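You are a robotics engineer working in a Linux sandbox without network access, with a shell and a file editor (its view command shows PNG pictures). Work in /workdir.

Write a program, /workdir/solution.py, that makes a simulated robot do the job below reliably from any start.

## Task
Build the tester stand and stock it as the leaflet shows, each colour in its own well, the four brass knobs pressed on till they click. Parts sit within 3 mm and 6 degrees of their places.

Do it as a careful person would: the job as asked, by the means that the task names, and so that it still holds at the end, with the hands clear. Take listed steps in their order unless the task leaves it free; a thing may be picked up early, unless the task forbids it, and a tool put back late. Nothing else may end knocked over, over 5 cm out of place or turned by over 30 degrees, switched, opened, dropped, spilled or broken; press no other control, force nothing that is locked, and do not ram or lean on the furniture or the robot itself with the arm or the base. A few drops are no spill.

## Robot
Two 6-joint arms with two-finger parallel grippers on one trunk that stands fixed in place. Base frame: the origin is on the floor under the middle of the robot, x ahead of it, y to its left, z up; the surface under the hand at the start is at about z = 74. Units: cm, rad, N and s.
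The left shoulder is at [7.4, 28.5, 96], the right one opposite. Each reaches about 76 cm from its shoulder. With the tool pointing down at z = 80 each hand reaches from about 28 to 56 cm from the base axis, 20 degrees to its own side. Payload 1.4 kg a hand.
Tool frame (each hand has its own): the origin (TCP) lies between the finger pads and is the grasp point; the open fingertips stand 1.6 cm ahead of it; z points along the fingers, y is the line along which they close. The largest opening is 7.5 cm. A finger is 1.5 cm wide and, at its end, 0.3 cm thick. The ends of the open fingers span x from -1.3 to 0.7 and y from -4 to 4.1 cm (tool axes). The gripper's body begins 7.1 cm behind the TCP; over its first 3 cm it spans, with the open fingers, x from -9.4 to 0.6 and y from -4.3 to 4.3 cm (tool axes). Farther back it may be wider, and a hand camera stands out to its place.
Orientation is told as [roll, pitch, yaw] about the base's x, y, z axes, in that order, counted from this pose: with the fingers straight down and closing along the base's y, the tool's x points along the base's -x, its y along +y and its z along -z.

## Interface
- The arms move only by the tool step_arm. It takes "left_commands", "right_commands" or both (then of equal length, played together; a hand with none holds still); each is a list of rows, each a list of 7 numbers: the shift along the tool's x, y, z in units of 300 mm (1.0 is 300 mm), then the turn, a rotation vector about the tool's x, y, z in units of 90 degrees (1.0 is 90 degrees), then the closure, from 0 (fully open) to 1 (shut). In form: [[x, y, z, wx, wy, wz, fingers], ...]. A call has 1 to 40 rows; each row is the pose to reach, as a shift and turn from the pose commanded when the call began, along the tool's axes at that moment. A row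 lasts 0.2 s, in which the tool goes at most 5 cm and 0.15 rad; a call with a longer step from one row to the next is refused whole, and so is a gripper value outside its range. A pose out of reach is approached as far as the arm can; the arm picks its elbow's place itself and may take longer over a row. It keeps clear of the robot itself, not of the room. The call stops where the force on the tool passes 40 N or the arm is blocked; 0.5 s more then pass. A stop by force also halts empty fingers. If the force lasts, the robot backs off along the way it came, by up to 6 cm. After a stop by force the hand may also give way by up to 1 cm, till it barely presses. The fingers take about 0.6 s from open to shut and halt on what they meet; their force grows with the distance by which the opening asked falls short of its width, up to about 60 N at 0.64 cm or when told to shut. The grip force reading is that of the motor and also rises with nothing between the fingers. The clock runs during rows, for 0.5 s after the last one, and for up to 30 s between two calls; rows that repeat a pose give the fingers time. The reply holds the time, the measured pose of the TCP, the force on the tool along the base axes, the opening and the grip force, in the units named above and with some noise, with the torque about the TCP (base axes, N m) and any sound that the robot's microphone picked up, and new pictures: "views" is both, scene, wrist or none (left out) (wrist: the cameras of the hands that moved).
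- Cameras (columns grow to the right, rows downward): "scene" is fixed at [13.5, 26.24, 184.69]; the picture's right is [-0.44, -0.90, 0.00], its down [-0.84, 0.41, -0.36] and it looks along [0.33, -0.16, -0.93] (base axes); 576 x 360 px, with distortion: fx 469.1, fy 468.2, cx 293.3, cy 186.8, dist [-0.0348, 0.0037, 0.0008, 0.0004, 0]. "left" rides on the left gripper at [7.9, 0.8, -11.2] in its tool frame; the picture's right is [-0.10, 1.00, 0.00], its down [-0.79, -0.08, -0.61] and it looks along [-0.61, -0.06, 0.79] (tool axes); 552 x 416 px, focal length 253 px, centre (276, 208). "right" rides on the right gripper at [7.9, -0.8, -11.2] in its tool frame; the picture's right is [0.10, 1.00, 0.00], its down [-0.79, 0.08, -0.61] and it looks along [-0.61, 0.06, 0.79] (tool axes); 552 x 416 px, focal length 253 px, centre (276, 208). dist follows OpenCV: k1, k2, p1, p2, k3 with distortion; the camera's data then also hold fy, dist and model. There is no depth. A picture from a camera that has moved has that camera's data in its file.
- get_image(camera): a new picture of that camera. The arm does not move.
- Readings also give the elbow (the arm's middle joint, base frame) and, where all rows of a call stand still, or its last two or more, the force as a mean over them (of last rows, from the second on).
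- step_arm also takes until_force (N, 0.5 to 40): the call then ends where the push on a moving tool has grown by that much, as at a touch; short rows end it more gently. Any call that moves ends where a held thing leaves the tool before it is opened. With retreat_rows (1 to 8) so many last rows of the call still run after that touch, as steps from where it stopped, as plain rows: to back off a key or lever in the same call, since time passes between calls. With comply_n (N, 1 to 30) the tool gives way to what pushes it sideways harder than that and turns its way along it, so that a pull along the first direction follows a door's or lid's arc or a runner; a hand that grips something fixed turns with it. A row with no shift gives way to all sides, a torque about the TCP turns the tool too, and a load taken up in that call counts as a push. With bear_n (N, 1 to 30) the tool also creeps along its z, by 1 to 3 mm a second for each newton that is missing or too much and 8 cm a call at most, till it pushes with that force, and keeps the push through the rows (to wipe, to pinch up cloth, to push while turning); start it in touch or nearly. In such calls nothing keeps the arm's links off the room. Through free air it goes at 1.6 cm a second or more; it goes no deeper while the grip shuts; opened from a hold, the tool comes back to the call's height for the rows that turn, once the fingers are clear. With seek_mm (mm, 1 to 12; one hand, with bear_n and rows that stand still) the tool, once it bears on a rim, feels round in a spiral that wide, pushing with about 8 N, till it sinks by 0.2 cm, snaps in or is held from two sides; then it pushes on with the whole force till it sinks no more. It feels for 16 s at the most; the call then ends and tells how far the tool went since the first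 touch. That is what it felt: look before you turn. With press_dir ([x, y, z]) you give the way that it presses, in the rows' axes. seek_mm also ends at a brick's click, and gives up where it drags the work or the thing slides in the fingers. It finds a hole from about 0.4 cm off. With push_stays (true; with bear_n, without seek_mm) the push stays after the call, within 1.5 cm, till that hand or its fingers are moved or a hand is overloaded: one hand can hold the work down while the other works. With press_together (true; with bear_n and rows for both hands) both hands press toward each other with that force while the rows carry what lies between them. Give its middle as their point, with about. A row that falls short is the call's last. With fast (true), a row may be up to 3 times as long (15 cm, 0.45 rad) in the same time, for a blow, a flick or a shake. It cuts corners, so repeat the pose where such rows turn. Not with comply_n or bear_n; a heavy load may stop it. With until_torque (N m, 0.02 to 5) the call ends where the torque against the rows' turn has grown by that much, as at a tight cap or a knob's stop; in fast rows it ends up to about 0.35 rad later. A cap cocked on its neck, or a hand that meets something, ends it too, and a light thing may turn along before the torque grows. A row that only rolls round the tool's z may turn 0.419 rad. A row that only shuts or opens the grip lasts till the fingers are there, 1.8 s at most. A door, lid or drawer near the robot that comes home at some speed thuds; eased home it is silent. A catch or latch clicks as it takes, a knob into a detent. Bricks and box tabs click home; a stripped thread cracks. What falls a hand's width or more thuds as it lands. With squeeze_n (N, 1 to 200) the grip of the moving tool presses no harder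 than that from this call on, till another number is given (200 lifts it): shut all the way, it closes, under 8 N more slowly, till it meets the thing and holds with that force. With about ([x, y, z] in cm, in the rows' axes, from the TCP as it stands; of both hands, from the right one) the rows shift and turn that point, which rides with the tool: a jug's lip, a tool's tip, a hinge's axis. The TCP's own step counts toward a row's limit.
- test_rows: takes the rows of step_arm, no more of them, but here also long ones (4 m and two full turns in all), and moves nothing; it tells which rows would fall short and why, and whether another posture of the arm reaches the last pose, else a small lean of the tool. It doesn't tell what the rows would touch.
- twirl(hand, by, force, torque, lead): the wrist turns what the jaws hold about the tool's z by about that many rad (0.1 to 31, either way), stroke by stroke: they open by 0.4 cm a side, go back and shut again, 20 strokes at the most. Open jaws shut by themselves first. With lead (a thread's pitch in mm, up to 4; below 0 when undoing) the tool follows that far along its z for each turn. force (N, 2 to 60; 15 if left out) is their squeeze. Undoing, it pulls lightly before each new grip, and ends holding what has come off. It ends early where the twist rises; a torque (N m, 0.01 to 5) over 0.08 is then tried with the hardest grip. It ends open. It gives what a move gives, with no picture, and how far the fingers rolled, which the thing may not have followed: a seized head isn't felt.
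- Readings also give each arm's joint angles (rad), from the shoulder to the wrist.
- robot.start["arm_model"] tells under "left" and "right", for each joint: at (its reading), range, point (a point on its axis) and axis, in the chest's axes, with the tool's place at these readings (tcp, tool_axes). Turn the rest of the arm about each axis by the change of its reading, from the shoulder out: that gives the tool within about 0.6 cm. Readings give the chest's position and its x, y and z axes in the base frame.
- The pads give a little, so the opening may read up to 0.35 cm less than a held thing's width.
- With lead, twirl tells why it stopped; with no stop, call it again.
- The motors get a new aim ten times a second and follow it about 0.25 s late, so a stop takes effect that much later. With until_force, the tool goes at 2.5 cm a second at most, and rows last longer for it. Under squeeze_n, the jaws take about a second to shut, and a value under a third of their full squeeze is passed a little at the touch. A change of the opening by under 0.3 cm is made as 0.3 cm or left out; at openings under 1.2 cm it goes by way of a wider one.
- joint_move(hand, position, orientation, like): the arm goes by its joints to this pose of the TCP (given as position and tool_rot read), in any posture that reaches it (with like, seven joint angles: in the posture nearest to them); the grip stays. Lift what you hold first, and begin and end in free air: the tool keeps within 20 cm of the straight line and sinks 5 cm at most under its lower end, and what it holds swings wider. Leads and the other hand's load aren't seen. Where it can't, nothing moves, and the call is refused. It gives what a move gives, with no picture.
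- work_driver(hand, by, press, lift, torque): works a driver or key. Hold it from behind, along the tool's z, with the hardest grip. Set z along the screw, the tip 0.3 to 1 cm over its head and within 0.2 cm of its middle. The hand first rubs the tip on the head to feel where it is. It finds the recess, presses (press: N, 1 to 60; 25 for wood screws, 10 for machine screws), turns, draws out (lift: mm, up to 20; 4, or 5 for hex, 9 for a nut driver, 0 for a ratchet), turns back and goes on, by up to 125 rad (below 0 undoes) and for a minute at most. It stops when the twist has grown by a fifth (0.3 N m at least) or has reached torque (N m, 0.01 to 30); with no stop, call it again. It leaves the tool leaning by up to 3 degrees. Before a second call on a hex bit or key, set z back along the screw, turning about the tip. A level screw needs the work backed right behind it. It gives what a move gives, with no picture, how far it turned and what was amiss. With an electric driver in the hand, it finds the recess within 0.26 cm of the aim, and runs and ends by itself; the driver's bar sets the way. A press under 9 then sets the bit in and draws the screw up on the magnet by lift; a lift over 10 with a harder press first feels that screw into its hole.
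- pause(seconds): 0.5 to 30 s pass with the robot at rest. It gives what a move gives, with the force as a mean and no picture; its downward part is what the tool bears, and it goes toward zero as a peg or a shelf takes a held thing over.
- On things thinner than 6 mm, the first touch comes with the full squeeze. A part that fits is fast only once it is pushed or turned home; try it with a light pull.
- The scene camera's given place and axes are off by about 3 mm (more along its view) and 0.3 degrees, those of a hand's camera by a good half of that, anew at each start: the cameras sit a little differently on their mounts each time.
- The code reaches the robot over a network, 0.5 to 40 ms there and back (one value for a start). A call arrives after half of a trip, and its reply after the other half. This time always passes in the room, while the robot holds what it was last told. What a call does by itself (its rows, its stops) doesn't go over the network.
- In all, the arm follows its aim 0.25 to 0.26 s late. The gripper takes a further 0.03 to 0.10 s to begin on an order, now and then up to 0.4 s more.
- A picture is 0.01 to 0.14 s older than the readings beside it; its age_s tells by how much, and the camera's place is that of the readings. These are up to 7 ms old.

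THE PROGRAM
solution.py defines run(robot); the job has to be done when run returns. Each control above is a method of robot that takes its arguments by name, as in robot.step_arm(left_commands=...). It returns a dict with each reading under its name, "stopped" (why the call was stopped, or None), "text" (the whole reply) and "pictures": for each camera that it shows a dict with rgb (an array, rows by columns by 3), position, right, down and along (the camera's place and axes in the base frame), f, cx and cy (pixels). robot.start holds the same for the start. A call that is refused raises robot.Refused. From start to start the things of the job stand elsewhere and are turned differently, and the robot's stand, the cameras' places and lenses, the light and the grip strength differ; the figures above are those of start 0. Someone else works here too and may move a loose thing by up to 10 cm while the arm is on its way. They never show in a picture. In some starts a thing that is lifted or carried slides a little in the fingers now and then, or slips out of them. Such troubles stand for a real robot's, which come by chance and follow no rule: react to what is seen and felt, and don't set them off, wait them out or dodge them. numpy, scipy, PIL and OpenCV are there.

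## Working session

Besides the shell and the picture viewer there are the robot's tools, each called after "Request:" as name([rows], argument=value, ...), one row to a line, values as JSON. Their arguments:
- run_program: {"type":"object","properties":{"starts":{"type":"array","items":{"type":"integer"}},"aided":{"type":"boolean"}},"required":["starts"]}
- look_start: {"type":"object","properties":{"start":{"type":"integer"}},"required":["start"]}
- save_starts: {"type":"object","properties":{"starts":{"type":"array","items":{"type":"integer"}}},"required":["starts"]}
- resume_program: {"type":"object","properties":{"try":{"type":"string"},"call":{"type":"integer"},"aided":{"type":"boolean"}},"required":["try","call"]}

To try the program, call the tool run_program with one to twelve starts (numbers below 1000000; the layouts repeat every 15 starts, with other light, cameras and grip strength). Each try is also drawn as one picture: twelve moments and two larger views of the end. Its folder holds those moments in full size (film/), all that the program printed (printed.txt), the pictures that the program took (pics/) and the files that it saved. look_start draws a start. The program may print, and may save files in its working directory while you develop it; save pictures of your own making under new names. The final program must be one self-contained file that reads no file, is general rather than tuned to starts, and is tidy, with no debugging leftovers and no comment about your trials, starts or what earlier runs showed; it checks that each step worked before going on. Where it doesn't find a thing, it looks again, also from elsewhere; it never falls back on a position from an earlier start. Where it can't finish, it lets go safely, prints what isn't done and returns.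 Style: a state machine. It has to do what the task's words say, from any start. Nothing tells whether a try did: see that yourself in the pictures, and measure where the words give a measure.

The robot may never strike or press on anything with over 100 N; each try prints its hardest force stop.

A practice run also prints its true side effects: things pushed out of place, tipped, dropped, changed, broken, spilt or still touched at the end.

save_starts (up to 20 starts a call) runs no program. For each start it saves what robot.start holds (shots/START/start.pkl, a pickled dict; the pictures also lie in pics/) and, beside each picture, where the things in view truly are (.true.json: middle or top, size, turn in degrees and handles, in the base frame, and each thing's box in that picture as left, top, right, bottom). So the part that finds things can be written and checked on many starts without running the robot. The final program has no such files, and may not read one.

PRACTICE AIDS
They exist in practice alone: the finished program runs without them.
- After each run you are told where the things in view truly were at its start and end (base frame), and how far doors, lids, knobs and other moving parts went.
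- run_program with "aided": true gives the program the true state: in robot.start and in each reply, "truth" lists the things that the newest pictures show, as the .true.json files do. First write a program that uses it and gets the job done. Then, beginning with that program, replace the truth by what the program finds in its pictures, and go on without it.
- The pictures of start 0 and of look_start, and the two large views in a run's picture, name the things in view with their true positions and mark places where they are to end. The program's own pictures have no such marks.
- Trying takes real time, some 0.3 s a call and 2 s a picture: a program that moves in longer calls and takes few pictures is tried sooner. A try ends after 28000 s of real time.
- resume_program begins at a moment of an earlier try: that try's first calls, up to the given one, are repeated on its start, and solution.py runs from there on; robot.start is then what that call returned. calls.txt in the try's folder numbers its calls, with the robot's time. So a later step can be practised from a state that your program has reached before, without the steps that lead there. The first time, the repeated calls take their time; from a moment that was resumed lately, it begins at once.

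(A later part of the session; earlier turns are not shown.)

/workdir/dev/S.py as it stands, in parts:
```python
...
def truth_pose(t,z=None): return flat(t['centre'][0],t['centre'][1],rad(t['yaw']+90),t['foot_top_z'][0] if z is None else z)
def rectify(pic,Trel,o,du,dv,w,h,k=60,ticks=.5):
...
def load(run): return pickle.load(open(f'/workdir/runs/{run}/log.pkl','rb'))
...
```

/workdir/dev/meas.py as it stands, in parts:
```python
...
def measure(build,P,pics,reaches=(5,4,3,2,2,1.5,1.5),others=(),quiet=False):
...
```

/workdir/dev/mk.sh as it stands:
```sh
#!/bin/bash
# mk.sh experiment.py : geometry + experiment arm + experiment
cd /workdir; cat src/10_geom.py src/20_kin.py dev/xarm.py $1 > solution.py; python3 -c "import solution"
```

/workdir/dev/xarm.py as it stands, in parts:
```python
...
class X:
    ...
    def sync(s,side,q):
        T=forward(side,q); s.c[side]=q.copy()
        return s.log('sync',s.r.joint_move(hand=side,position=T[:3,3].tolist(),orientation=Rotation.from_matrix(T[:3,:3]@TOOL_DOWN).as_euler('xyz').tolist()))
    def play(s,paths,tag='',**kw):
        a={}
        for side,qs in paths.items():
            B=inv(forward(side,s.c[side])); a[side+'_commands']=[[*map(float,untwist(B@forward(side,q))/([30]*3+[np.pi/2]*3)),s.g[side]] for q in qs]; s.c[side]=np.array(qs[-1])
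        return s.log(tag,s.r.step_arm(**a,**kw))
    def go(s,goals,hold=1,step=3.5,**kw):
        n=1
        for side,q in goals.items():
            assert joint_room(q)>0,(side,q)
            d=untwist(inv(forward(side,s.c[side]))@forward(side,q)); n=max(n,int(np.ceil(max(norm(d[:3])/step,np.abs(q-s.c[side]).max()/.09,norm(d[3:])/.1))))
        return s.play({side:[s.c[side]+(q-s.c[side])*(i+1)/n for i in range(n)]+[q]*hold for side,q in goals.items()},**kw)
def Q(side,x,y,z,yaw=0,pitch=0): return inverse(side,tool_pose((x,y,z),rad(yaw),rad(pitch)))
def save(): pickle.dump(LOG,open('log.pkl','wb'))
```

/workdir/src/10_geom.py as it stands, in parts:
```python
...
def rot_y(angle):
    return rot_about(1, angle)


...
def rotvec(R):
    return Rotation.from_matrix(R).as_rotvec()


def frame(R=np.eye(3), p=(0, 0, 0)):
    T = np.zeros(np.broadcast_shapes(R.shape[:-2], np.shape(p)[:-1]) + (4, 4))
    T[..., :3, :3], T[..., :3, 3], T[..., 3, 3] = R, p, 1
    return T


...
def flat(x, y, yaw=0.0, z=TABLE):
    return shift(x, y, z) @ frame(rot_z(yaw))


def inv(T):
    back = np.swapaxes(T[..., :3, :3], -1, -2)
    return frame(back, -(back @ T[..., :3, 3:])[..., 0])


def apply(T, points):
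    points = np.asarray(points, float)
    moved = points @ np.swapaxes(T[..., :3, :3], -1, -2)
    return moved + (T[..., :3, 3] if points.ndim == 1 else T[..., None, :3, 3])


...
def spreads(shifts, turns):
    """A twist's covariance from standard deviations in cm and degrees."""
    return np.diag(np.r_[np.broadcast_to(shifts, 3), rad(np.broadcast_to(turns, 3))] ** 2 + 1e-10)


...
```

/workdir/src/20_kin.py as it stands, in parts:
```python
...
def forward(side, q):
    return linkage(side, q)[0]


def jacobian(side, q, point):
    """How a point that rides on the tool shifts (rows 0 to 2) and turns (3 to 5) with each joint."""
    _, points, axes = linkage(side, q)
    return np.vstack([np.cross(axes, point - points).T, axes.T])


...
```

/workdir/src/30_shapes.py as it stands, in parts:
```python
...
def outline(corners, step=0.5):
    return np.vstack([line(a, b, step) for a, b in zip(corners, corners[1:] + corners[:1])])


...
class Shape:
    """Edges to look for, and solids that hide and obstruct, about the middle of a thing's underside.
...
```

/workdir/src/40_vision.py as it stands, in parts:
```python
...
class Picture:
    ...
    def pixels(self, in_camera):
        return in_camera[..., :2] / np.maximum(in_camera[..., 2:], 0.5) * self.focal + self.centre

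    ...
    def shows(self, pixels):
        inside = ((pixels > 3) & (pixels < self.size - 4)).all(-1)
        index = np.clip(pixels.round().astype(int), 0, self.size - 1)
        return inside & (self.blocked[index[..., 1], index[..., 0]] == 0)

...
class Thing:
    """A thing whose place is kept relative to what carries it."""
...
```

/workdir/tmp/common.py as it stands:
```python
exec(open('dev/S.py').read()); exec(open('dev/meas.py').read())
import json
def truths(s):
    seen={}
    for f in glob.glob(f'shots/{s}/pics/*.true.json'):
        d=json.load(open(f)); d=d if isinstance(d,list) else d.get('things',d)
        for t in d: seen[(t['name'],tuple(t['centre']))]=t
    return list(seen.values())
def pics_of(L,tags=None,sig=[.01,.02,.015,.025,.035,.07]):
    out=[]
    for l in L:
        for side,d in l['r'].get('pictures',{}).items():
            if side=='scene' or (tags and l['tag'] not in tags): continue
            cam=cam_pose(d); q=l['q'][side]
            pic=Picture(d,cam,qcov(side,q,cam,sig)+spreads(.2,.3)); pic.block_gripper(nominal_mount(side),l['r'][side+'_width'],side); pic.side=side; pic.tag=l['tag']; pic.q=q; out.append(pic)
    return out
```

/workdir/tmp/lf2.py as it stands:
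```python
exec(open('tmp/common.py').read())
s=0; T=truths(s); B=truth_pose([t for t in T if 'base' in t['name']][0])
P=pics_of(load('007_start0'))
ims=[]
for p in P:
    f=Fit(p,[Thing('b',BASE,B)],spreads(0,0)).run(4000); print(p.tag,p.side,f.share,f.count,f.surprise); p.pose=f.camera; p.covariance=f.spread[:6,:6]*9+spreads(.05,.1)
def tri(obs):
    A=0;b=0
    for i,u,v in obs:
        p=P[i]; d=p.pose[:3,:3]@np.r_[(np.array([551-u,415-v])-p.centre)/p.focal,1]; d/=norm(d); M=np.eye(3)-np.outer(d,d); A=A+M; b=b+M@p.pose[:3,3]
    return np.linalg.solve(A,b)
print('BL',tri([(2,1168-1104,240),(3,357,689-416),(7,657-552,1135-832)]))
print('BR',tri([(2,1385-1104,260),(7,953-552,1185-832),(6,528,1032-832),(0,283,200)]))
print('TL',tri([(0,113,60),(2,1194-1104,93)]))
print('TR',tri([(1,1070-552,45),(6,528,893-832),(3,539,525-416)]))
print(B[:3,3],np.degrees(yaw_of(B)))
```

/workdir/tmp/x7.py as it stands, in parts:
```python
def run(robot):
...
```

```bash
cd /workdir && cat >> tmp/lf2.py <<'E'
def build(x,y,yaw,lean,hw,h,z):
    T=flat(x,y,yaw,74+z)@frame(rot_y(lean)); return [Thing('l',Shape([outline([(0,-hw,0),(0,hw,0),(0,hw,h),(0,-hw,h)])]),T)]
p,cams=measure(build,dict(x=(66.7,.5),y=(-6.9,.5),yaw=(.064,.03),lean=(.505,.03),hw=(21,.3),h=(29.9,.4),z=(.3,.2)),[P[i] for i in(0,1,2,3,5,6,7)])
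T=build(**p)[0].pose
im=rectify(P[7],inv(cams[-1])@T,(0,0,14),(0,-1,0),(0,0,1),23,16,k=30,ticks=2)
cv2.imwrite('tmp/m.png',im)
E
python3 tmp/lf2.py | tail -2
```

```text
x=66.542±0.092 y=-6.652±0.054 yaw=0.053±0.002 lean=0.522±0.003 hw=21.063±0.041 h=30.093±0.065 z=0.553±0.073
share [0.96 1.   0.97 1.   0.9  0.99 0.96]
```

View /workdir/tmp/m.png

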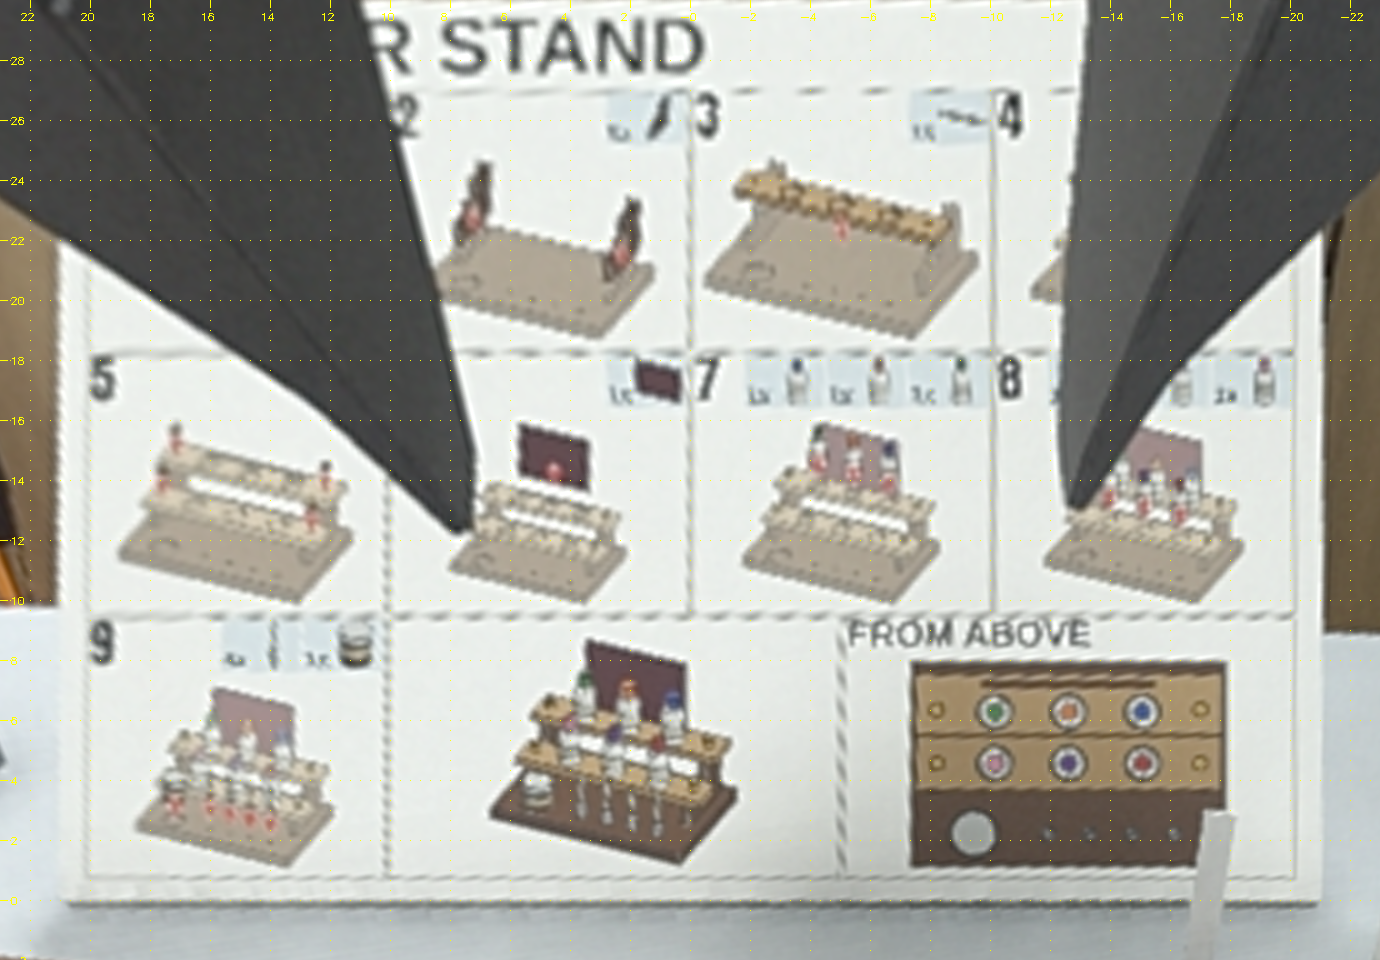

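```bash
cd /workdir && cat > tmp/col.py <<'E'
exec(open('tmp/common.py').read())
from collections import defaultdict
C=defaultdict(list); out={}
for s in range(12):
    T=truths(s); B=truth_pose([t for t in T if 'base' in t['name']][0])
    P=pics_of(load(f'007_start{s}')); W={'left':[],'right':[]}
    cams=[]
    for p in P:
        W[p.side].append(np.percentile(p.rgb[:208:4,::4],90,axis=(0,1)))
        f=Fit(p,[Thing('b',BASE,B)],spreads(0,0)).run(4000); p.pose=f.camera; p.covariance=f.spread[:6,:6]*9+spreads(.05,.1); p.ok=f.share>.85 and f.count>100; cams.append((f.camera,p.covariance,p.ok))
        if not p.ok: print('bad',s,p.tag,p.side,f.share,f.count); continue
        w=W[p.side][0]
        def samp(name,pts):
            px=p.pixels(apply(inv(p.pose),np.array(pts,float))); px=px[p.shows(px)].round().astype(int)
            if len(px): C[name].append(np.median(p.rgb[px[:,1],px[:,0]],0)/w)
        if p.tag in('near','far'):
            samp('base',apply(B,[(x,y,2.4) for x in(-3,0,3,6) for y in(-8,-4,0,4,8)]))
            for t in T:
                n=t['name']; X=truth_pose(t)
                if 'tester' in n and 'base' not in n and p.side=='right': samp(n,apply(X,[(0,0,7.),(0,0,7.5),(0,0,8)]))
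                if 'shelf' in n and p.side=='left': samp(n,apply(X,[(0,y,1.4) for y in(-10.5,-3.5,3.5,10.5)]))
                if 'board' in n and p.side=='left': samp(n,apply(X,[(0,y,z) for y in(-6,-3,0,3,6) for z in(3,5,7)]))
    out[s]=cams
    if s<4: print(s,np.array(W['left']).astype(int).tolist(),np.array(W['right']).astype(int).tolist())
pickle.dump(out,open('tmp/cams007.pkl','wb'))
for k,v in C.items():
    v=np.array(v); c=v/v.sum(1,keepdims=True); print(k,len(v),np.median(v,0),np.percentile(v.mean(1),[5,95]),'chroma',np.median(c,0),c.std(0).round(3))
E
time python3 tmp/col.py
```

```text
0 [[202, 207, 208], [221, 229, 228], [201, 209, 210], [209, 215, 216]] [[189, 200, 202], [172, 181, 182], [193, 200, 203], [221, 227, 223]]
1 [[204, 185, 178], [205, 189, 180], [187, 178, 171], [178, 163, 157]] [[167, 163, 152], [203, 199, 185], [183, 177, 165], [197, 191, 174]]
bad 2 leaflet right 0.9479166666666666 96
2 [[204, 196, 188], [212, 204, 194], [223, 213, 204], [213, 207, 198]] [[254, 252, 241], [236, 228, 219], [255, 254, 251], [253, 246, 234]]
3 [[190, 196, 200], [217, 221, 225], [195, 204, 207], [170, 172, 175]] [[179, 174, 170], [178, 173, 169], [188, 175, 171], [231, 219, 205]]
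bad 6 far left 0.8444444444444444 180
bad 6 leaflet right 0.9058823529411765 85
bad 7 leaflet right 0.974025974025974 77
bad 9 far left 0.8410596026490066 151
bad 9 leaflet right 0.9342105263157895 76
base 46 [0.69 0.51 0.39] [0.45 0.63] chroma [0.43 0.32 0.25] [0.01 0.   0.01]
pink tester 23 [1.04 0.64 0.79] [0.6  1.06] chroma [0.42 0.26 0.32] [0.02 0.01 0.01]
purple tester 12 [0.73 0.53 0.97] [0.59 0.89] chroma [0.33 0.23 0.43] [0.   0.02 0.02]
red tester 21 [0.81 0.28 0.26] [0.38 0.54] chroma [0.59 0.21 0.2 ] [0.03 0.01 0.02]
green tester 13 [0.35 0.71 0.34] [0.39 0.57] chroma [0.25 0.51 0.24] [0.01 0.02 0.01]
orange tester 23 [1.19 0.78 0.48] [0.6  1.17] chroma [0.49 0.31 0.2 ] [0.06 0.01 0.05]
blue tester 18 [0.28 0.44 0.88] [0.44 0.7 ] chroma [0.18 0.28 0.54] [0.02 0.01 0.02]
plain shelf 12 [1.07 0.9  0.68] [0.81 0.91] chroma [0.4  0.34 0.26] [0.01 0.   0.  ]
slotted shelf 22 [1.17 1.   0.8 ] [0.74 1.07] chroma [0.39 0.34 0.27] [0.01 0.   0.01]
name board 22 [0.34 0.15 0.15] [0.18 0.26] chroma [0.53 0.23 0.23] [0.03 0.01 0.02]
real	0m24.010s
user	0m32.842s
sys	0m0.779s
```

```bash
cd /workdir
cat > tmp/stiff.py <<'E'
exec(open('tmp/common.py').read())
for s in (0,3,7,10):
    L=[l for l in load(f'007_start{s}') if l['tag']=='jog']
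    for side in('left','right'):
        E=[];Tq=[]
        for l in L:
            r=l['r'];q=l['q'][side];J=jacobian(side,q,np.array(r[side+'_position'])); 
            Tq.append(J[:3].T@np.array(r[side+'_contact_force'])/100+J[3:].T@np.array(r[side+'_wrist_torque'])); E.append(l['c'][side]-q)
        E=np.array(E);Tq=np.array(Tq)
        k=[np.polyfit(E[:,j],Tq[:,j],1) for j in range(6)]
        print(s,side,'K',np.array([a[0] for a in k]),'t0',np.array([a[1] for a in k]),'res',np.array([np.std(Tq[:,j]-np.polyval(k[j],E[:,j])) for j in range(6)]))
print(L[-1]['r']['text']); print(L[-1]['r'].keys())
E
python3 tmp/stiff.py
```

```text
0 left K [-39.39  -1.61 -80.54  -1.01  -5.13  -5.56] t0 [ 0.05  0.02 -0.2  -0.06 -0.01  0.01] res [0.21 0.71 1.01 1.06 0.13 0.05]
0 right K [-40.36  -6.43 -86.94   9.84  -5.    -5.35] t0 [ 0.    0.07 -0.08 -0.11  0.   -0.  ] res [0.23 0.75 0.86 1.01 0.12 0.04]
3 left K [-38.7   -0.83 -57.71 -18.64  -4.58  -5.01] t0 [ 0.08  0.26  0.06  0.04 -0.01  0.01] res [0.25 0.98 1.35 1.28 0.12 0.04]
3 right K [-26.69   5.17 -72.76 -16.99  -4.44  -5.15] t0 [-0.05  0.17 -0.05  0.06  0.02 -0.01] res [0.27 0.98 1.44 1.44 0.11 0.04]
7 left K [-35.09  -2.29 -29.74 -16.57  -3.76  -6.03] t0 [0.03 0.2  0.12 0.18 0.   0.  ] res [0.27 1.09 1.65 1.51 0.11 0.05]
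7 right K [-41.61   0.49 -35.22 -42.69  -3.62  -5.78] t0 [ 0.01  0.22  0.19  0.11 -0.01  0.  ] res [0.29 0.98 1.51 1.34 0.12 0.04]
10 left K [-34.65 -11.05 -80.07  -8.25  -3.53  -4.98] t0 [ 0.06  0.06 -0.04  0.03 -0.01  0.01] res [0.26 0.69 0.79 0.87 0.13 0.04]
10 right K [-35.27  -6.24 -86.29   3.92  -5.03  -5.57] t0 [0.03 0.11 0.2  0.04 0.01 0.01] res [0.21 0.72 0.91 1.01 0.11 0.04]
time_s: 84.2
left_position: [45.32, 29.88, 85.49]
left_tool_rot: [-0.005, -0.345, 0.012]
left_contact_force: [0.1, 0.4, 1.9]
left_wrist_torque: [0.08, 0.04, 0.01]
left_width: 7.5
left_gripper_force: 0.0
left_joint angles: [0.002, 0.408, 0.0, 1.838, 0.55, 1.569, 0.012]
left_elbow: [18.5, 30.01, 120.2]
right_position: [47.47, -28.04, 92.59]
right_tool_rot: [0.007, -0.541, 0.061]
right_contact_force: [-7.1, -0.6, -0.7]
right_wrist_torque: [-0.01, 0.06, -0.03]
right_width: 7.5
right_gripper_force: 0.0
right_joint angles: [0.042, 0.246, 0.0, 1.81, 0.543, 1.555, -0.016]
right_elbow: [14.4, -29.61, 121.59]
left joints allow a turn about the tool's z of: [2.094, -2.094]
right joints allow a turn about the tool's z of: [2.094, -2.094]
chest position: [-0.0, 0.02, 96.01]
chest axes: [[1.0, 0.0, 0.0], [0.0, 1.0, 0.0], [0.0, 0.0, 1.0]]
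dict_keys(['stopped', 'text', 'time_s', 'left_position', 'left_tool_rot', 'left_contact_force', 'left_wrist_torque', 'left_width', 'left_gripper_force', 'left_joint angles', 'left_elbow', 'right_position', 'right_tool_rot', 'right_contact_force', 'right_wrist_torque', 'right_width', 'right_gripper_force', 'right_joint angles', 'right_elbow', "left joints allow a turn about the tool's z of", "right joints allow a turn about the tool's z of", 'chest position', 'chest axes', 'pictures'])
```

```bash
cd /workdir && cat > tmp/stiff.py <<'E'
exec(open('tmp/common.py').read())
for s in (0,7):
    L=[l for l in load(f'007_start{s}') if l['tag']=='jog']
    E=[];Tq=[];F=[]
    for side in('left','right'):
        for l in L:
            r=l['r'];q=l['q'][side];J=jacobian(side,q,np.array(r[side+'_position'])); 
            Tq.append(J[:3].T@np.array(r[side+'_contact_force'])/100+J[3:].T@np.array(r[side+'_wrist_torque'])); E.append(l['c'][side]-q); F.append(r[side+'_contact_force']+r[side+'_wrist_torque'])
    E=np.array(E);Tq=np.array(Tq);F=np.array(F)
    A=np.c_[E,np.ones(len(E))]; k=np.linalg.lstsq(A,Tq,rcond=None)[0]; print(k.T,(Tq-A@k).std(0))
    k=np.linalg.lstsq(A,F,rcond=None)[0]; print(k.T,(F-A@k).std(0))
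    J=jacobian('left',L[0]['q']['left'],np.array(L[0]['r']['left_position'])); J[:3]/=100
    print('K if exact'); print(J.T@k.T[:,:6]); print('JinvT');print(np.linalg.inv(J.T))
E
python3 tmp/stiff.py
```

```text
[[-38.93  -0.51  -1.14   0.33   0.09   1.98   0.02]
 [ -7.74  -5.7  -48.61  -5.11  -5.91   6.72  -0.01]
 [-15.11  34.5  -79.84 -10.08 -11.58  10.61  -0.03]
 [ -9.25  36.87 -45.91  -9.75  -6.22   5.99  -0.02]
 [ 17.31   0.31   0.36  -0.11  -4.46   1.2   -0.01]
 [ -4.12   0.13  -0.16  -0.09  -0.34  -5.59   0.  ]] [0.22 0.35 0.69 0.46 0.09 0.04]
[[  38.56 -150.11  182.06   20.45   29.67  -24.62    0.11]
 [-100.12   -0.75   -3.16    0.28   -3.32   -7.87    0.05]
 [  25.15   37.5   103.73   -0.14   11.74  -11.42    0.07]
 [  -0.75   -0.04    0.15    0.04    4.72   -0.92   -0.  ]
 [   0.82    0.28   -0.53   -4.93    0.81    0.07    0.  ]
 [  -0.56   -0.04   -0.12    0.13    1.22    5.11   -0.  ]] [1.92 0.56 0.85 0.02 0.03 0.03]
K if exact
[[-42.91  -0.31  -1.51   0.25  -0.19   1.79]
 [ -9.8  -12.95 -44.6   -5.13  -4.29   4.98]
 [-16.31  27.21 -76.95 -10.06 -10.13   9.64]
 [ -9.51  34.88 -48.65  -9.85  -6.82   6.47]
 [ 17.54   0.15   0.4   -0.13  -4.3    0.42]
 [ -4.15   0.05  -0.03  -0.13   0.32  -5.46]]
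JinvT
[[ 0.    4.08 -5.85  1.77  0.    0.  ]
 [ 2.46 -0.    0.01 -0.01  0.84  2.31]
 [-0.   -0.19 -3.69  3.89 -0.   -0.  ]
 [-0.42  0.    0.   -0.   -1.08 -0.05]
 [ 0.    0.97 -1.56  1.59  0.    0.  ]
 [-0.04  0.   -0.    0.01 -0.36 -0.98]]
[[-36.8   -1.09  -4.09  -2.99  -0.77   0.37   0.01]
 [-16.78  -5.   -37.79 -37.94   2.39   2.85   0.1 ]
 [-19.27  25.4  -40.77 -59.91   6.35   5.19   0.15]
 [-12.87  35.86 -26.04 -51.7    6.65   4.32   0.12]
 [ 12.71   0.39   1.35   0.98  -4.46   1.76  -0.  ]
 [ -3.6   -0.15  -0.45  -0.88   0.25  -5.76   0.  ]] [0.28 0.89 1.34 1.07 0.09 0.04]
[[  53.07 -145.78   98.26  194.87  -27.87  -16.59   -0.51]
 [ -78.6    -2.61   -8.67   -7.52   -2.84   -9.9     0.02]
 [  31.87   29.86   65.16   50.03   -3.26   -2.77   -0.15]
 [   0.01    0.07    0.03    0.04    4.95   -1.24   -0.  ]
 [   0.29    0.53   -1.48   -3.77   -0.23   -0.25   -0.  ]
 [   0.15    0.06    0.04    0.56    0.58    5.18   -0.  ]] [4.47 0.58 1.49 0.03 0.04 0.03]
K if exact
[[-38.48  -1.42  -4.1   -2.89  -0.85   0.28]
 [-16.43  -9.04 -35.32 -33.46   2.2    1.57]
 [-19.79  22.82 -40.23 -58.57   6.55   3.99]
 [-13.58  35.07 -27.16 -52.47   6.65   3.84]
 [ 12.95   0.39   1.27   0.88  -4.42   1.33]
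 [ -3.6   -0.11  -0.42  -0.9    0.77  -5.75]]
JinvT
[[  0.01   6.53 -11.6    5.07   0.     0.01]
 [  2.06  -0.04   0.08  -0.05   0.6    1.97]
 [ -0.     0.86  -5.52   4.67   0.    -0.  ]
 [ -0.35   0.01  -0.01   0.01  -1.06  -0.05]
 [  0.     1.61  -2.97   2.36   0.01   0.  ]
 [ -0.01   0.01  -0.02   0.02  -0.3   -0.97]]
```

```bash
cd /workdir && cat > tmp/e_touch.py <<'E'
def run(robot):
    x=X(robot); np.set_printoptions(precision=1,suppress=True,linewidth=200)
    def say(t,side='left'):
        r=x.last; print(t,'p',r[side+'_position'],'c',forward(side,x.c[side])[:3,3],'F',r[side+'_contact_force'],r[side+'_wrist_torque'],'lag',(x.c[side]-x.q[side])*1e3,r['stopped'])
    try:
        x.sync('left',Q('left',32,10,92,-20,10)); x.g['left']=1.
        for p,px in((0,31),(35,36)):
            x.go({'left':Q('left',px,10,79,-35,p)},hold=3); say('above')
            for z in(76,75,74,73,72,70,68):
                x.go({'left':Q('left',px,10,z,-35,p)},hold=2,tag='press',**({'views':'wrist'} if z in(74,70) else {})); say(f'z{z}')
            x.go({'left':Q('left',px,10,77,-35,p)},hold=2,step=1.5); say('up')
            d=forward('left',x.c['left'])[:3,:3].T@[0,0,-1.]
            r=x.play({'left':[x.c['left']]*20},tag='bear',bear_n=15,press_dir=d.tolist()); say('bear'); print([t for t in r['text'].split('\n') if 'right' not in t and 'chest' not in t and not t.startswith('left_')])
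            x.play({'left':[x.c['left']]*3}); say('hold')
            x.go({'left':Q('left',px,10,81,-35,p)},hold=3); say('up4')
            x.sync('left',x.c['left']); say('sync')
            r=x.go({'left':Q('left',px,10,71,-35,p)},hold=0,step=.5,until_force=8); say('until'); print([t for t in r['text'].split('\n') if 'right' not in t and 'chest' not in t and not t.startswith('left_')])
            x.play({'left':[x.c['left']]*3}); say('hold')
            x.go({'left':Q('left',px,10,77,-35,p)},hold=3); say('up6')
            x.sync('left',Q('left',px,10,84,-35,p)); say('sync')
    finally: save()
E
bash dev/mk.sh tmp/e_touch.py
```

```text
(no output)
```

Request:
run_program(starts=[0], aided=true)

```text
start 0: the program ran to its end; ended at 57 s after 35 calls; force stops 3, the hardest at 55 N; side effects: none; picture: runs/008_start0/film.png
truly, at the start (base frame, cm): tester stand base middle [49.2, 1.0, 75.2], turned -96.0 degrees; stepped side panel middle [67.6, 29.9, 80.2], turned -75.0 degrees; stepped side panel middle [69.1, 24.6, 80.2], turned -75.0 degrees; plain shelf middle [32.0, 34.4, 74.7], turned -88.0 degrees; slotted shelf middle [52.0, 38.5, 74.7], turned -90.0 degrees; name board middle [63.4, 39.4, 80.6], turned -75.0 degrees; pink tester middle [46.4, -25.6, 78.1], turned 110.0 degrees; purple tester middle [37.1, -19.7, 78.1], turned -57.0 degrees; red tester middle [45.3, -32.1, 78.1], turned 172.0 degrees; green tester middle [37.8, -32.4, 78.1], turned 36.0 degrees; orange tester middle [48.3, -19.7, 78.1], turned 53.0 degrees; blue tester middle [36.7, -25.5, 78.1], turned -30.0 degrees; blotter holder middle [58.7, -21.5, 78.8], turned -91.0 degrees; blotter holder middle [58.6, -26.0, 78.8], turned -91.0 degrees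; blotter holder middle [58.6, -30.5, 78.8], turned -91.0 degrees; blotter holder middle [58.5, -35.0, 78.8], turned -91.0 degrees
truly, at the end (base frame, cm): tester stand base middle [50.2, 6.9, 75.2], turned -96.0 degrees; stepped side panel middle [67.6, 29.9, 80.2], turned -75.0 degrees; stepped side panel middle [69.1, 24.6, 80.2], turned -75.0 degrees; plain shelf middle [32.0, 34.4, 74.7], turned -88.0 degrees; slotted shelf middle [52.0, 38.5, 74.7], turned -90.0 degrees; name board middle [63.4, 39.4, 80.6], turned -75.0 degrees; pink tester middle [46.4, -25.6, 78.1], turned 110.0 degrees; purple tester middle [37.1, -19.7, 78.1], turned -57.0 degrees; red tester middle [45.3, -32.1, 78.1], turned 172.0 degrees; green tester middle [37.8, -32.4, 78.1], turned 36.0 degrees; orange tester middle [48.3, -19.7, 78.1], turned 53.0 degrees; blue tester middle [36.7, -25.5, 78.1], turned -30.0 degrees; blotter holder middle [58.7, -21.5, 78.8], turned -91.0 degrees; blotter holder middle [58.6, -26.0, 78.8], turned -91.0 degrees; blotter holder middle [58.6, -30.5, 78.8], turned -91.0 degrees; blotter holder middle [58.5, -35.0, 78.8], turned -91.0 degrees
 c [36. 10. 70.] F [-11.8, 7.8, 29.9] [0.22, 0.29, -0.04] lag [   8.8  247.6   -8.8 -228.5    8.9   12.9] None
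!! press [] stopped in row 2 (left hand): the force on the tool passed its limit at 55 N (the readings are from after the stop); the commanded pose is now the measured one
z68 p [36.1, 9.66, 76.1] c [36. 10. 68.] F [-1.2, 1.1, 5.5] [0.06, 0.06, -0.04] lag [   8.8  340.7  -26.  -302.5    8.9   12.9] stopped in row 2 (left hand): the force on the tool passed its limit at 55 N (the readings are from after the stop); the commanded pose is now the measured one
up p [35.62, 10.02, 83.89] c [36. 10. 77.] F [0.0, 0.6, -2.0] [-0.07, -0.08, -0.02] lag [   6.4  235.7   79.6 -326.2    4.6    9.1] None
bear p [36.17, 9.58, 77.19] c [36. 10. 77.] F [0.4, 0.4, 2.6] [0.08, 0.07, -0.04] lag [ 9.5 -0.1  4.9  7.5  8.7 12.7] None
['time_s: 46.4', "left joints allow a turn about the tool's z of: [2.094, -2.094]", 'stops so far: 3, the hardest at 55 N']
hold p [36.16, 9.59, 77.18] c [36. 10. 77.] F [0.5, 0.1, 2.8] [0.03, 0.09, -0.01] lag [ 9.2 -0.5  6.3  4.5  8.  11.6] None
up4 p [35.55, 10.13, 79.91] c [36. 10. 81.] F [0.2, -0.5, -4.1] [-0.02, -0.06, 0.02] lag [  5.1 -27.  -19.5  34.7   5.    9.7] None
sync p [35.57, 10.18, 80.11] c [36. 10. 81.] F [-0.6, 0.0, -3.9] [-0.04, -0.06, 0.07] lag [  3.7 -22.2 -10.2  13.6   5.5  10.2] None
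!!  [] stopped in row 14 (left hand): the force on the tool changed by as much as was asked; the commanded pose now lies on the row's line, as far along as the tool got
until p [36.35, 9.61, 76.13] c [36. 10. 71.] F [-2.1, -0.1, 3.2] [0.0, -0.03, 0.05] lag [   5.   202.    27.  -235.8    6.    11.3] stopped in row 14 (left hand): the force on the tool changed by as much as was asked; the commanded pose now lies on the row's line, as far along as the tool got
['time_s: 53.4', "left joints allow a turn about the tool's z of: [2.094, -2.094]", 'stops so far: 3, the hardest at 55 N', "stopped in row 14 (left hand): the force on the tool changed by as much as was asked; the commanded pose now lies on the row's line, as far along as the tool got"]
hold p [36.35, 9.6, 76.14] c [36. 10. 71.] F [0.1, -0.8, 2.7] [0.05, 0.07, 0.07] lag [   4.9  202.6   25.3 -232.6    4.8    9.6] None
up6 p [36.11, 9.8, 81.57] c [36. 10. 77.] F [-0.2, -0.1, -2.2] [-0.09, -0.05, 0.03] lag [   3.8  151.4   63.1 -223.3    4.3    8.7] None
sync p [35.87, 10.02, 83.36] c [36. 10. 84.] F [-1.0, -0.1, -2.3] [-0.03, -0.04, 0.07] lag [  2.1 -13.8 -16.1  30.1   3.1   7.3] None
```

```bash
cd /workdir && head -22 runs/008_start0/printed.txt | cut -c1-260
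```

```text
above p [31.42, 9.94, 79.62] c [31. 10. 79.] F [1.0, 0.3, 0.8] [0.07, -0.01, 0.09] lag [ -3.5  10.7  14.5 -15.8   9.7  14.3] None
z76 p [31.41, 9.92, 76.59] c [31. 10. 76.] F [0.4, 0.9, 2.2] [0.08, 0.01, 0.04] lag [-2.8 15.2  6.7 -8.6 10.  15.1] None
z75 p [31.5, 9.79, 75.72] c [31. 10. 75.] F [-0.1, 0.9, 2.9] [0.05, 0.02, 0.05] lag [-1.1 18.9  8.2 -8.7 10.3 14.7] None
z74 p [31.53, 9.76, 75.62] c [31. 10. 74.] F [0.9, 1.4, 8.6] [0.01, 0.07, 0.09] lag [ -0.9  43.7  11.2 -34.6  10.5  14.9] None
z73 p [31.53, 9.78, 75.55] c [31. 10. 73.] F [-2.5, 2.8, 15.5] [-0.03, 0.01, 0.13] lag [ -1.4  70.2  12.4 -62.3  10.5  14.5] None
z72 p [31.53, 9.77, 75.5] c [31. 10. 72.] F [-3.3, 3.2, 21.7] [-0.08, -0.14, 0.08] lag [  -1.2   92.    21.9 -100.5    9.9   12.7] None
z70 p [31.47, 9.88, 75.2] c [31. 10. 70.] F [-2.5, 2.5, 32.7] [-0.04, -0.18, 0.11] lag [  -2.8  126.5   43.7 -182.8    9.2   11. ] None
!! press [] stopped in row 3 (left hand): the force on the tool passed its limit at 43 N (the readings are from after the stop); the commanded pose is now the measured one
z68 p [31.75, 9.84, 75.65] c [31. 10. 68.] F [2.0, -0.9, 5.0] [-0.01, 0.02, 0.0] lag [  -4.9  185.8   61.6 -269.2   12.6    7. ] stopped in row 3 (left hand): the force on the tool passed its limit at 43 N (the readings are from after the stop); the commanded 
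up p [31.37, 10.17, 83.16] c [31. 10. 77.] F [-0.1, -0.2, -2.8] [0.03, -0.06, -0.03] lag [  -5.3   84.9  141.3 -274.1   13.1    5.5] None
bear p [31.91, 9.66, 76.77] c [31. 10. 77.] F [1.1, 0.7, 2.7] [0.02, 0.02, -0.07] lag [ -4.  -37.   53.9 -22.7  11.7   6.9] None
['time_s: 17.7', "left joints allow a turn about the tool's z of: [2.094, -2.094]", 'stops so far: 1, the hardest at 43 N']
hold p [31.9, 9.67, 76.76] c [31. 10. 77.] F [0.7, 0.2, 3.0] [0.03, 0.07, -0.01] lag [ -4.1 -38.4  55.6 -25.   11.5   6.8] None
up4 p [31.2, 10.2, 79.2] c [31. 10. 81.] F [0.4, 1.2, -1.8] [-0.04, -0.04, -0.05] lag [ -3.  -77.8  33.8  -0.9  13.2   7.8] None
sync p [31.35, 10.08, 80.55] c [31. 10. 81.] F [4.0, -2.4, -1.3] [0.01, -0.05, 0.02] lag [ -3.4 -23.   14.9   0.4  11.5   5.4] None
!!  [] stopped in row 16 (left hand): the force on the tool changed by as much as was asked; the commanded pose now lies on the row's line, as far along as the tool got
until p [31.79, 9.74, 75.71] c [31. 10. 71.] F [0.5, 0.8, 0.9] [-0.03, -0.03, -0.02] lag [  -4.   122.    31.7 -138.4   11.     6.8] stopped in row 16 (left hand): the force on the tool changed by as much as was asked; the commanded pose now lies on the row's 
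['time_s: 24.9', "left joints allow a turn about the tool's z of: [2.094, -2.094]", 'stops so far: 1, the hardest at 43 N', "stopped in row 16 (left hand): the force on the tool changed by as much as was asked; the commanded pose now lies on the row's line, as
hold p [31.78, 9.74, 75.71] c [31. 10. 71.] F [1.2, -0.3, 1.9] [-0.02, -0.07, -0.02] lag [  -3.9  122.3   31.2 -138.2   11.     7. ] None
up6 p [31.35, 10.11, 80.95] c [31. 10. 77.] F [-0.2, -0.4, -2.7] [0.01, -0.06, -0.02] lag [  -4.2   80.6   56.8 -141.2   11.8    6.6] None
sync p [31.0, 10.29, 83.11] c [31. 10. 84.] F [-0.1, 0.5, -1.5] [-0.01, -0.09, 0.04] lag [ -3.9 -16.4 -16.1  25.    7.6   5. ] None
above p [35.67, 10.08, 78.38] c [36. 10. 79.] F [3.2, -4.7, -2.1] [0.05, 0.07, 0.07] lag [  6.5 -20.2   7.8 -13.3  10.   10.8] None
```

View /workdir/runs/008_start0/film.png

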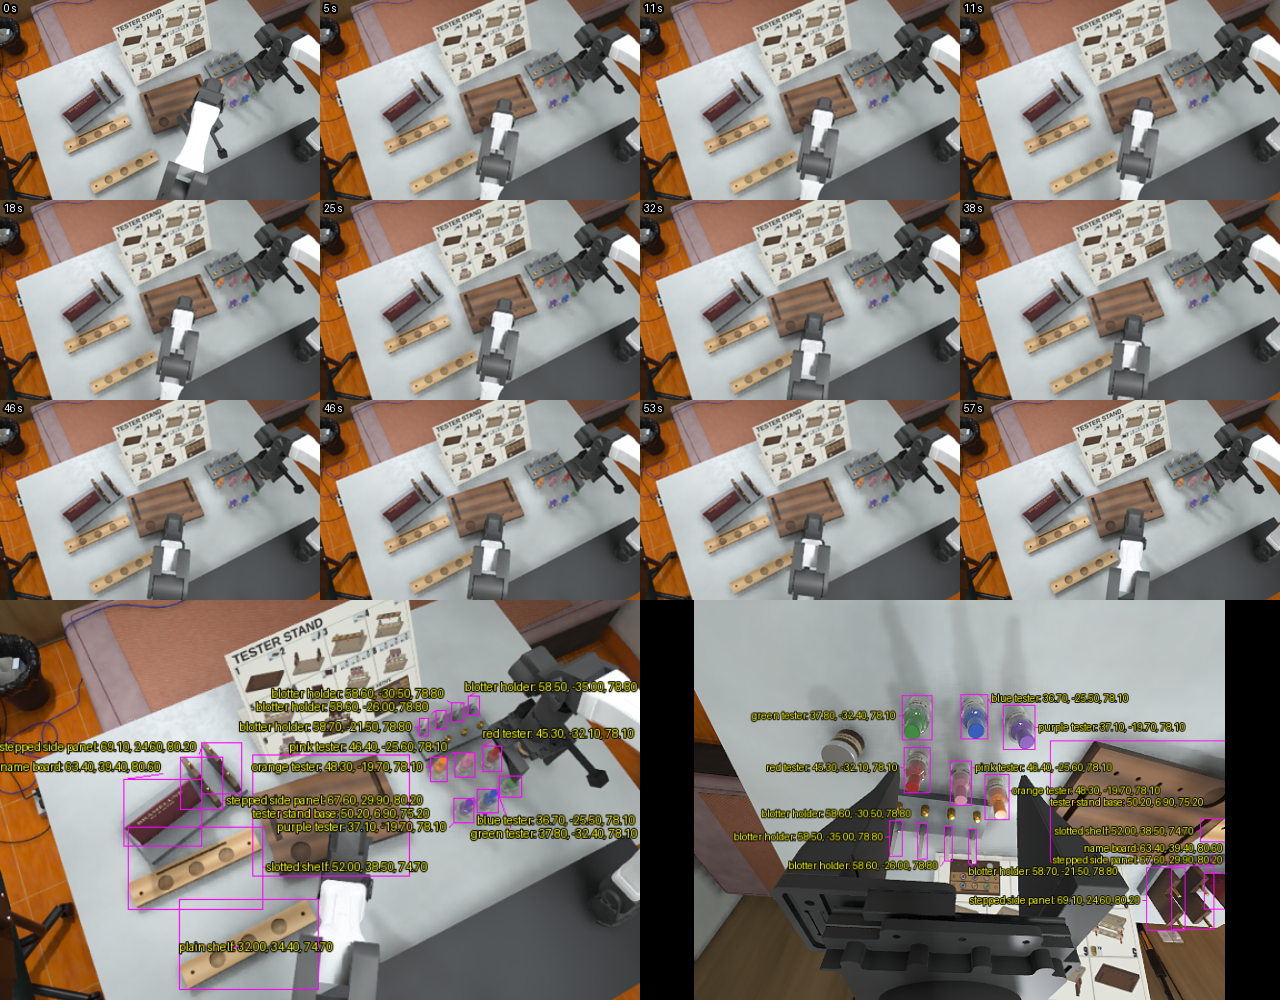

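```bash
cd /workdir && cat > tmp/stiff.py <<'E'
exec(open('tmp/common.py').read())
for l in load('008_start0'):
    if l['tag']=='press' and not l['r']['stopped']:
        r=l['r'];q=l['q']['left'];T=forward('left',q);C=forward('left',l['c']['left']);J=jacobian('left',q,T[:3,3]); 
        tau=-(J[:3].T@np.array(r['left_contact_force'])/100+J[3:].T@np.array(r['left_wrist_torque']))
        print('lag',((l['c']['left']-q)*1e3).round(0),'tau',tau,'dp',C[:3,3]-T[:3,3],'drot',(rotvec(C[:3,:3]@T[:3,:3].T)*1e3).round(0),'F',r['left_contact_force'],r['left_joint angles'])
E
python3 tmp/stiff.py
```

```text
lag [-3. 15.  7. -9. 10. 15.] tau [-0.35  0.56  0.17 -0.2   0.21 -0.  ] dp [-0.41  0.08 -0.59] drot [  1.  17. -18.] F [0.4, 0.9, 2.2] [0.665, 0.628, 0.0, 1.904, 0.595, 1.581, 0.07]
lag [-1. 19.  8. -9. 10. 15.] tau [-0.26  0.71  0.11 -0.31  0.13  0.02] dp [-0.5   0.21 -0.72] drot [  3.  21. -16.] F [-0.1, 0.9, 2.9] [0.665, 0.651, 0.0, 1.909, 0.564, 1.581, 0.07]
lag [ -1.  44.  11. -35.  10.  15.] tau [-0.63  2.54  1.12 -0.43  0.23  0.01] dp [-0.53  0.24 -1.62] drot [  4.  22. -16.] F [0.9, 1.4, 8.6] [0.665, 0.653, 0.0, 1.909, 0.559, 1.581, 0.07]
lag [ -1.  70.  12. -62.  10.  14.] tau [-0.34  3.99  0.73 -1.49  0.06  0.08] dp [-0.53  0.22 -2.55] drot [  4.  22. -16.] F [-2.5, 2.8, 15.5] [0.665, 0.654, 0.0, 1.909, 0.557, 1.581, 0.07]
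lag [  -1.   92.   22. -101.   10.   13.] tau [-0.23  5.86  1.38 -1.82  0.07  0.04] dp [-0.53  0.23 -3.5 ] drot [  1.  17. -14.] F [-3.3, 3.2, 21.7] [0.665, 0.661, 0.0, 1.902, 0.565, 1.581, 0.07]
lag [  -3.  127.   44. -183.    9.   11.] tau [-0.24  9.4   3.21 -2.21  0.1   0.07] dp [-0.47  0.12 -5.2 ] drot [-15.  -4. -14.] F [-2.5, 2.5, 32.7] [0.665, 0.686, 0.0, 1.876, 0.59, 1.581, 0.068]
lag [  7.  11.   5. -12.  10.  12.] tau [ 0.56  0.77  0.5   0.17 -0.21  0.13] dp [-0.06  0.22 -0.38] drot [ 1.  4. -8.] F [-1.0, -1.5, 2.5] [0.59, 0.422, 0.0, 2.412, -0.307, 1.566, -0.01]
lag [  8.  38.   7. -37.  10.  12.] tau [ 0.36  3.34  0.86  0.15 -0.14  0.12] dp [-0.12  0.27 -1.06] drot [ 3.  7. -8.] F [-4.3, 1.4, 12.9] [0.59, 0.436, 0.0, 2.414, -0.326, 1.566, -0.01]
lag [  7.  77.   5. -72.   9.  13.] tau [ 0.19  6.01  0.5  -0.21 -0.11  0.12] dp [-0.12  0.26 -2.01] drot [ 6.  8. -9.] F [-9.8, 5.7, 25.0] [0.59, 0.44, 0.0, 2.416, -0.333, 1.562, -0.01]
lag [   6.  106.    4. -111.    9.   12.] tau [ 0.44  8.44  0.28 -0.48 -0.18  0.17] dp [ 0.03  0.14 -2.6 ] drot [ 0.  0. -9.] F [-14.9, 8.1, 36.0] [0.59, 0.452, 0.0, 2.416, -0.337, 1.562, -0.01]
lag [   9.  248.   -9. -228.    9.   13.] tau [ 0.09  7.06  0.32 -0.38 -0.05 -0.03] dp [-0.07  0.32 -5.96] drot [ 6.  8. -7.] F [-11.8, 7.8, 29.9] [0.592, 0.44, 0.0, 2.416, -0.335, 1.564, -0.009]
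```

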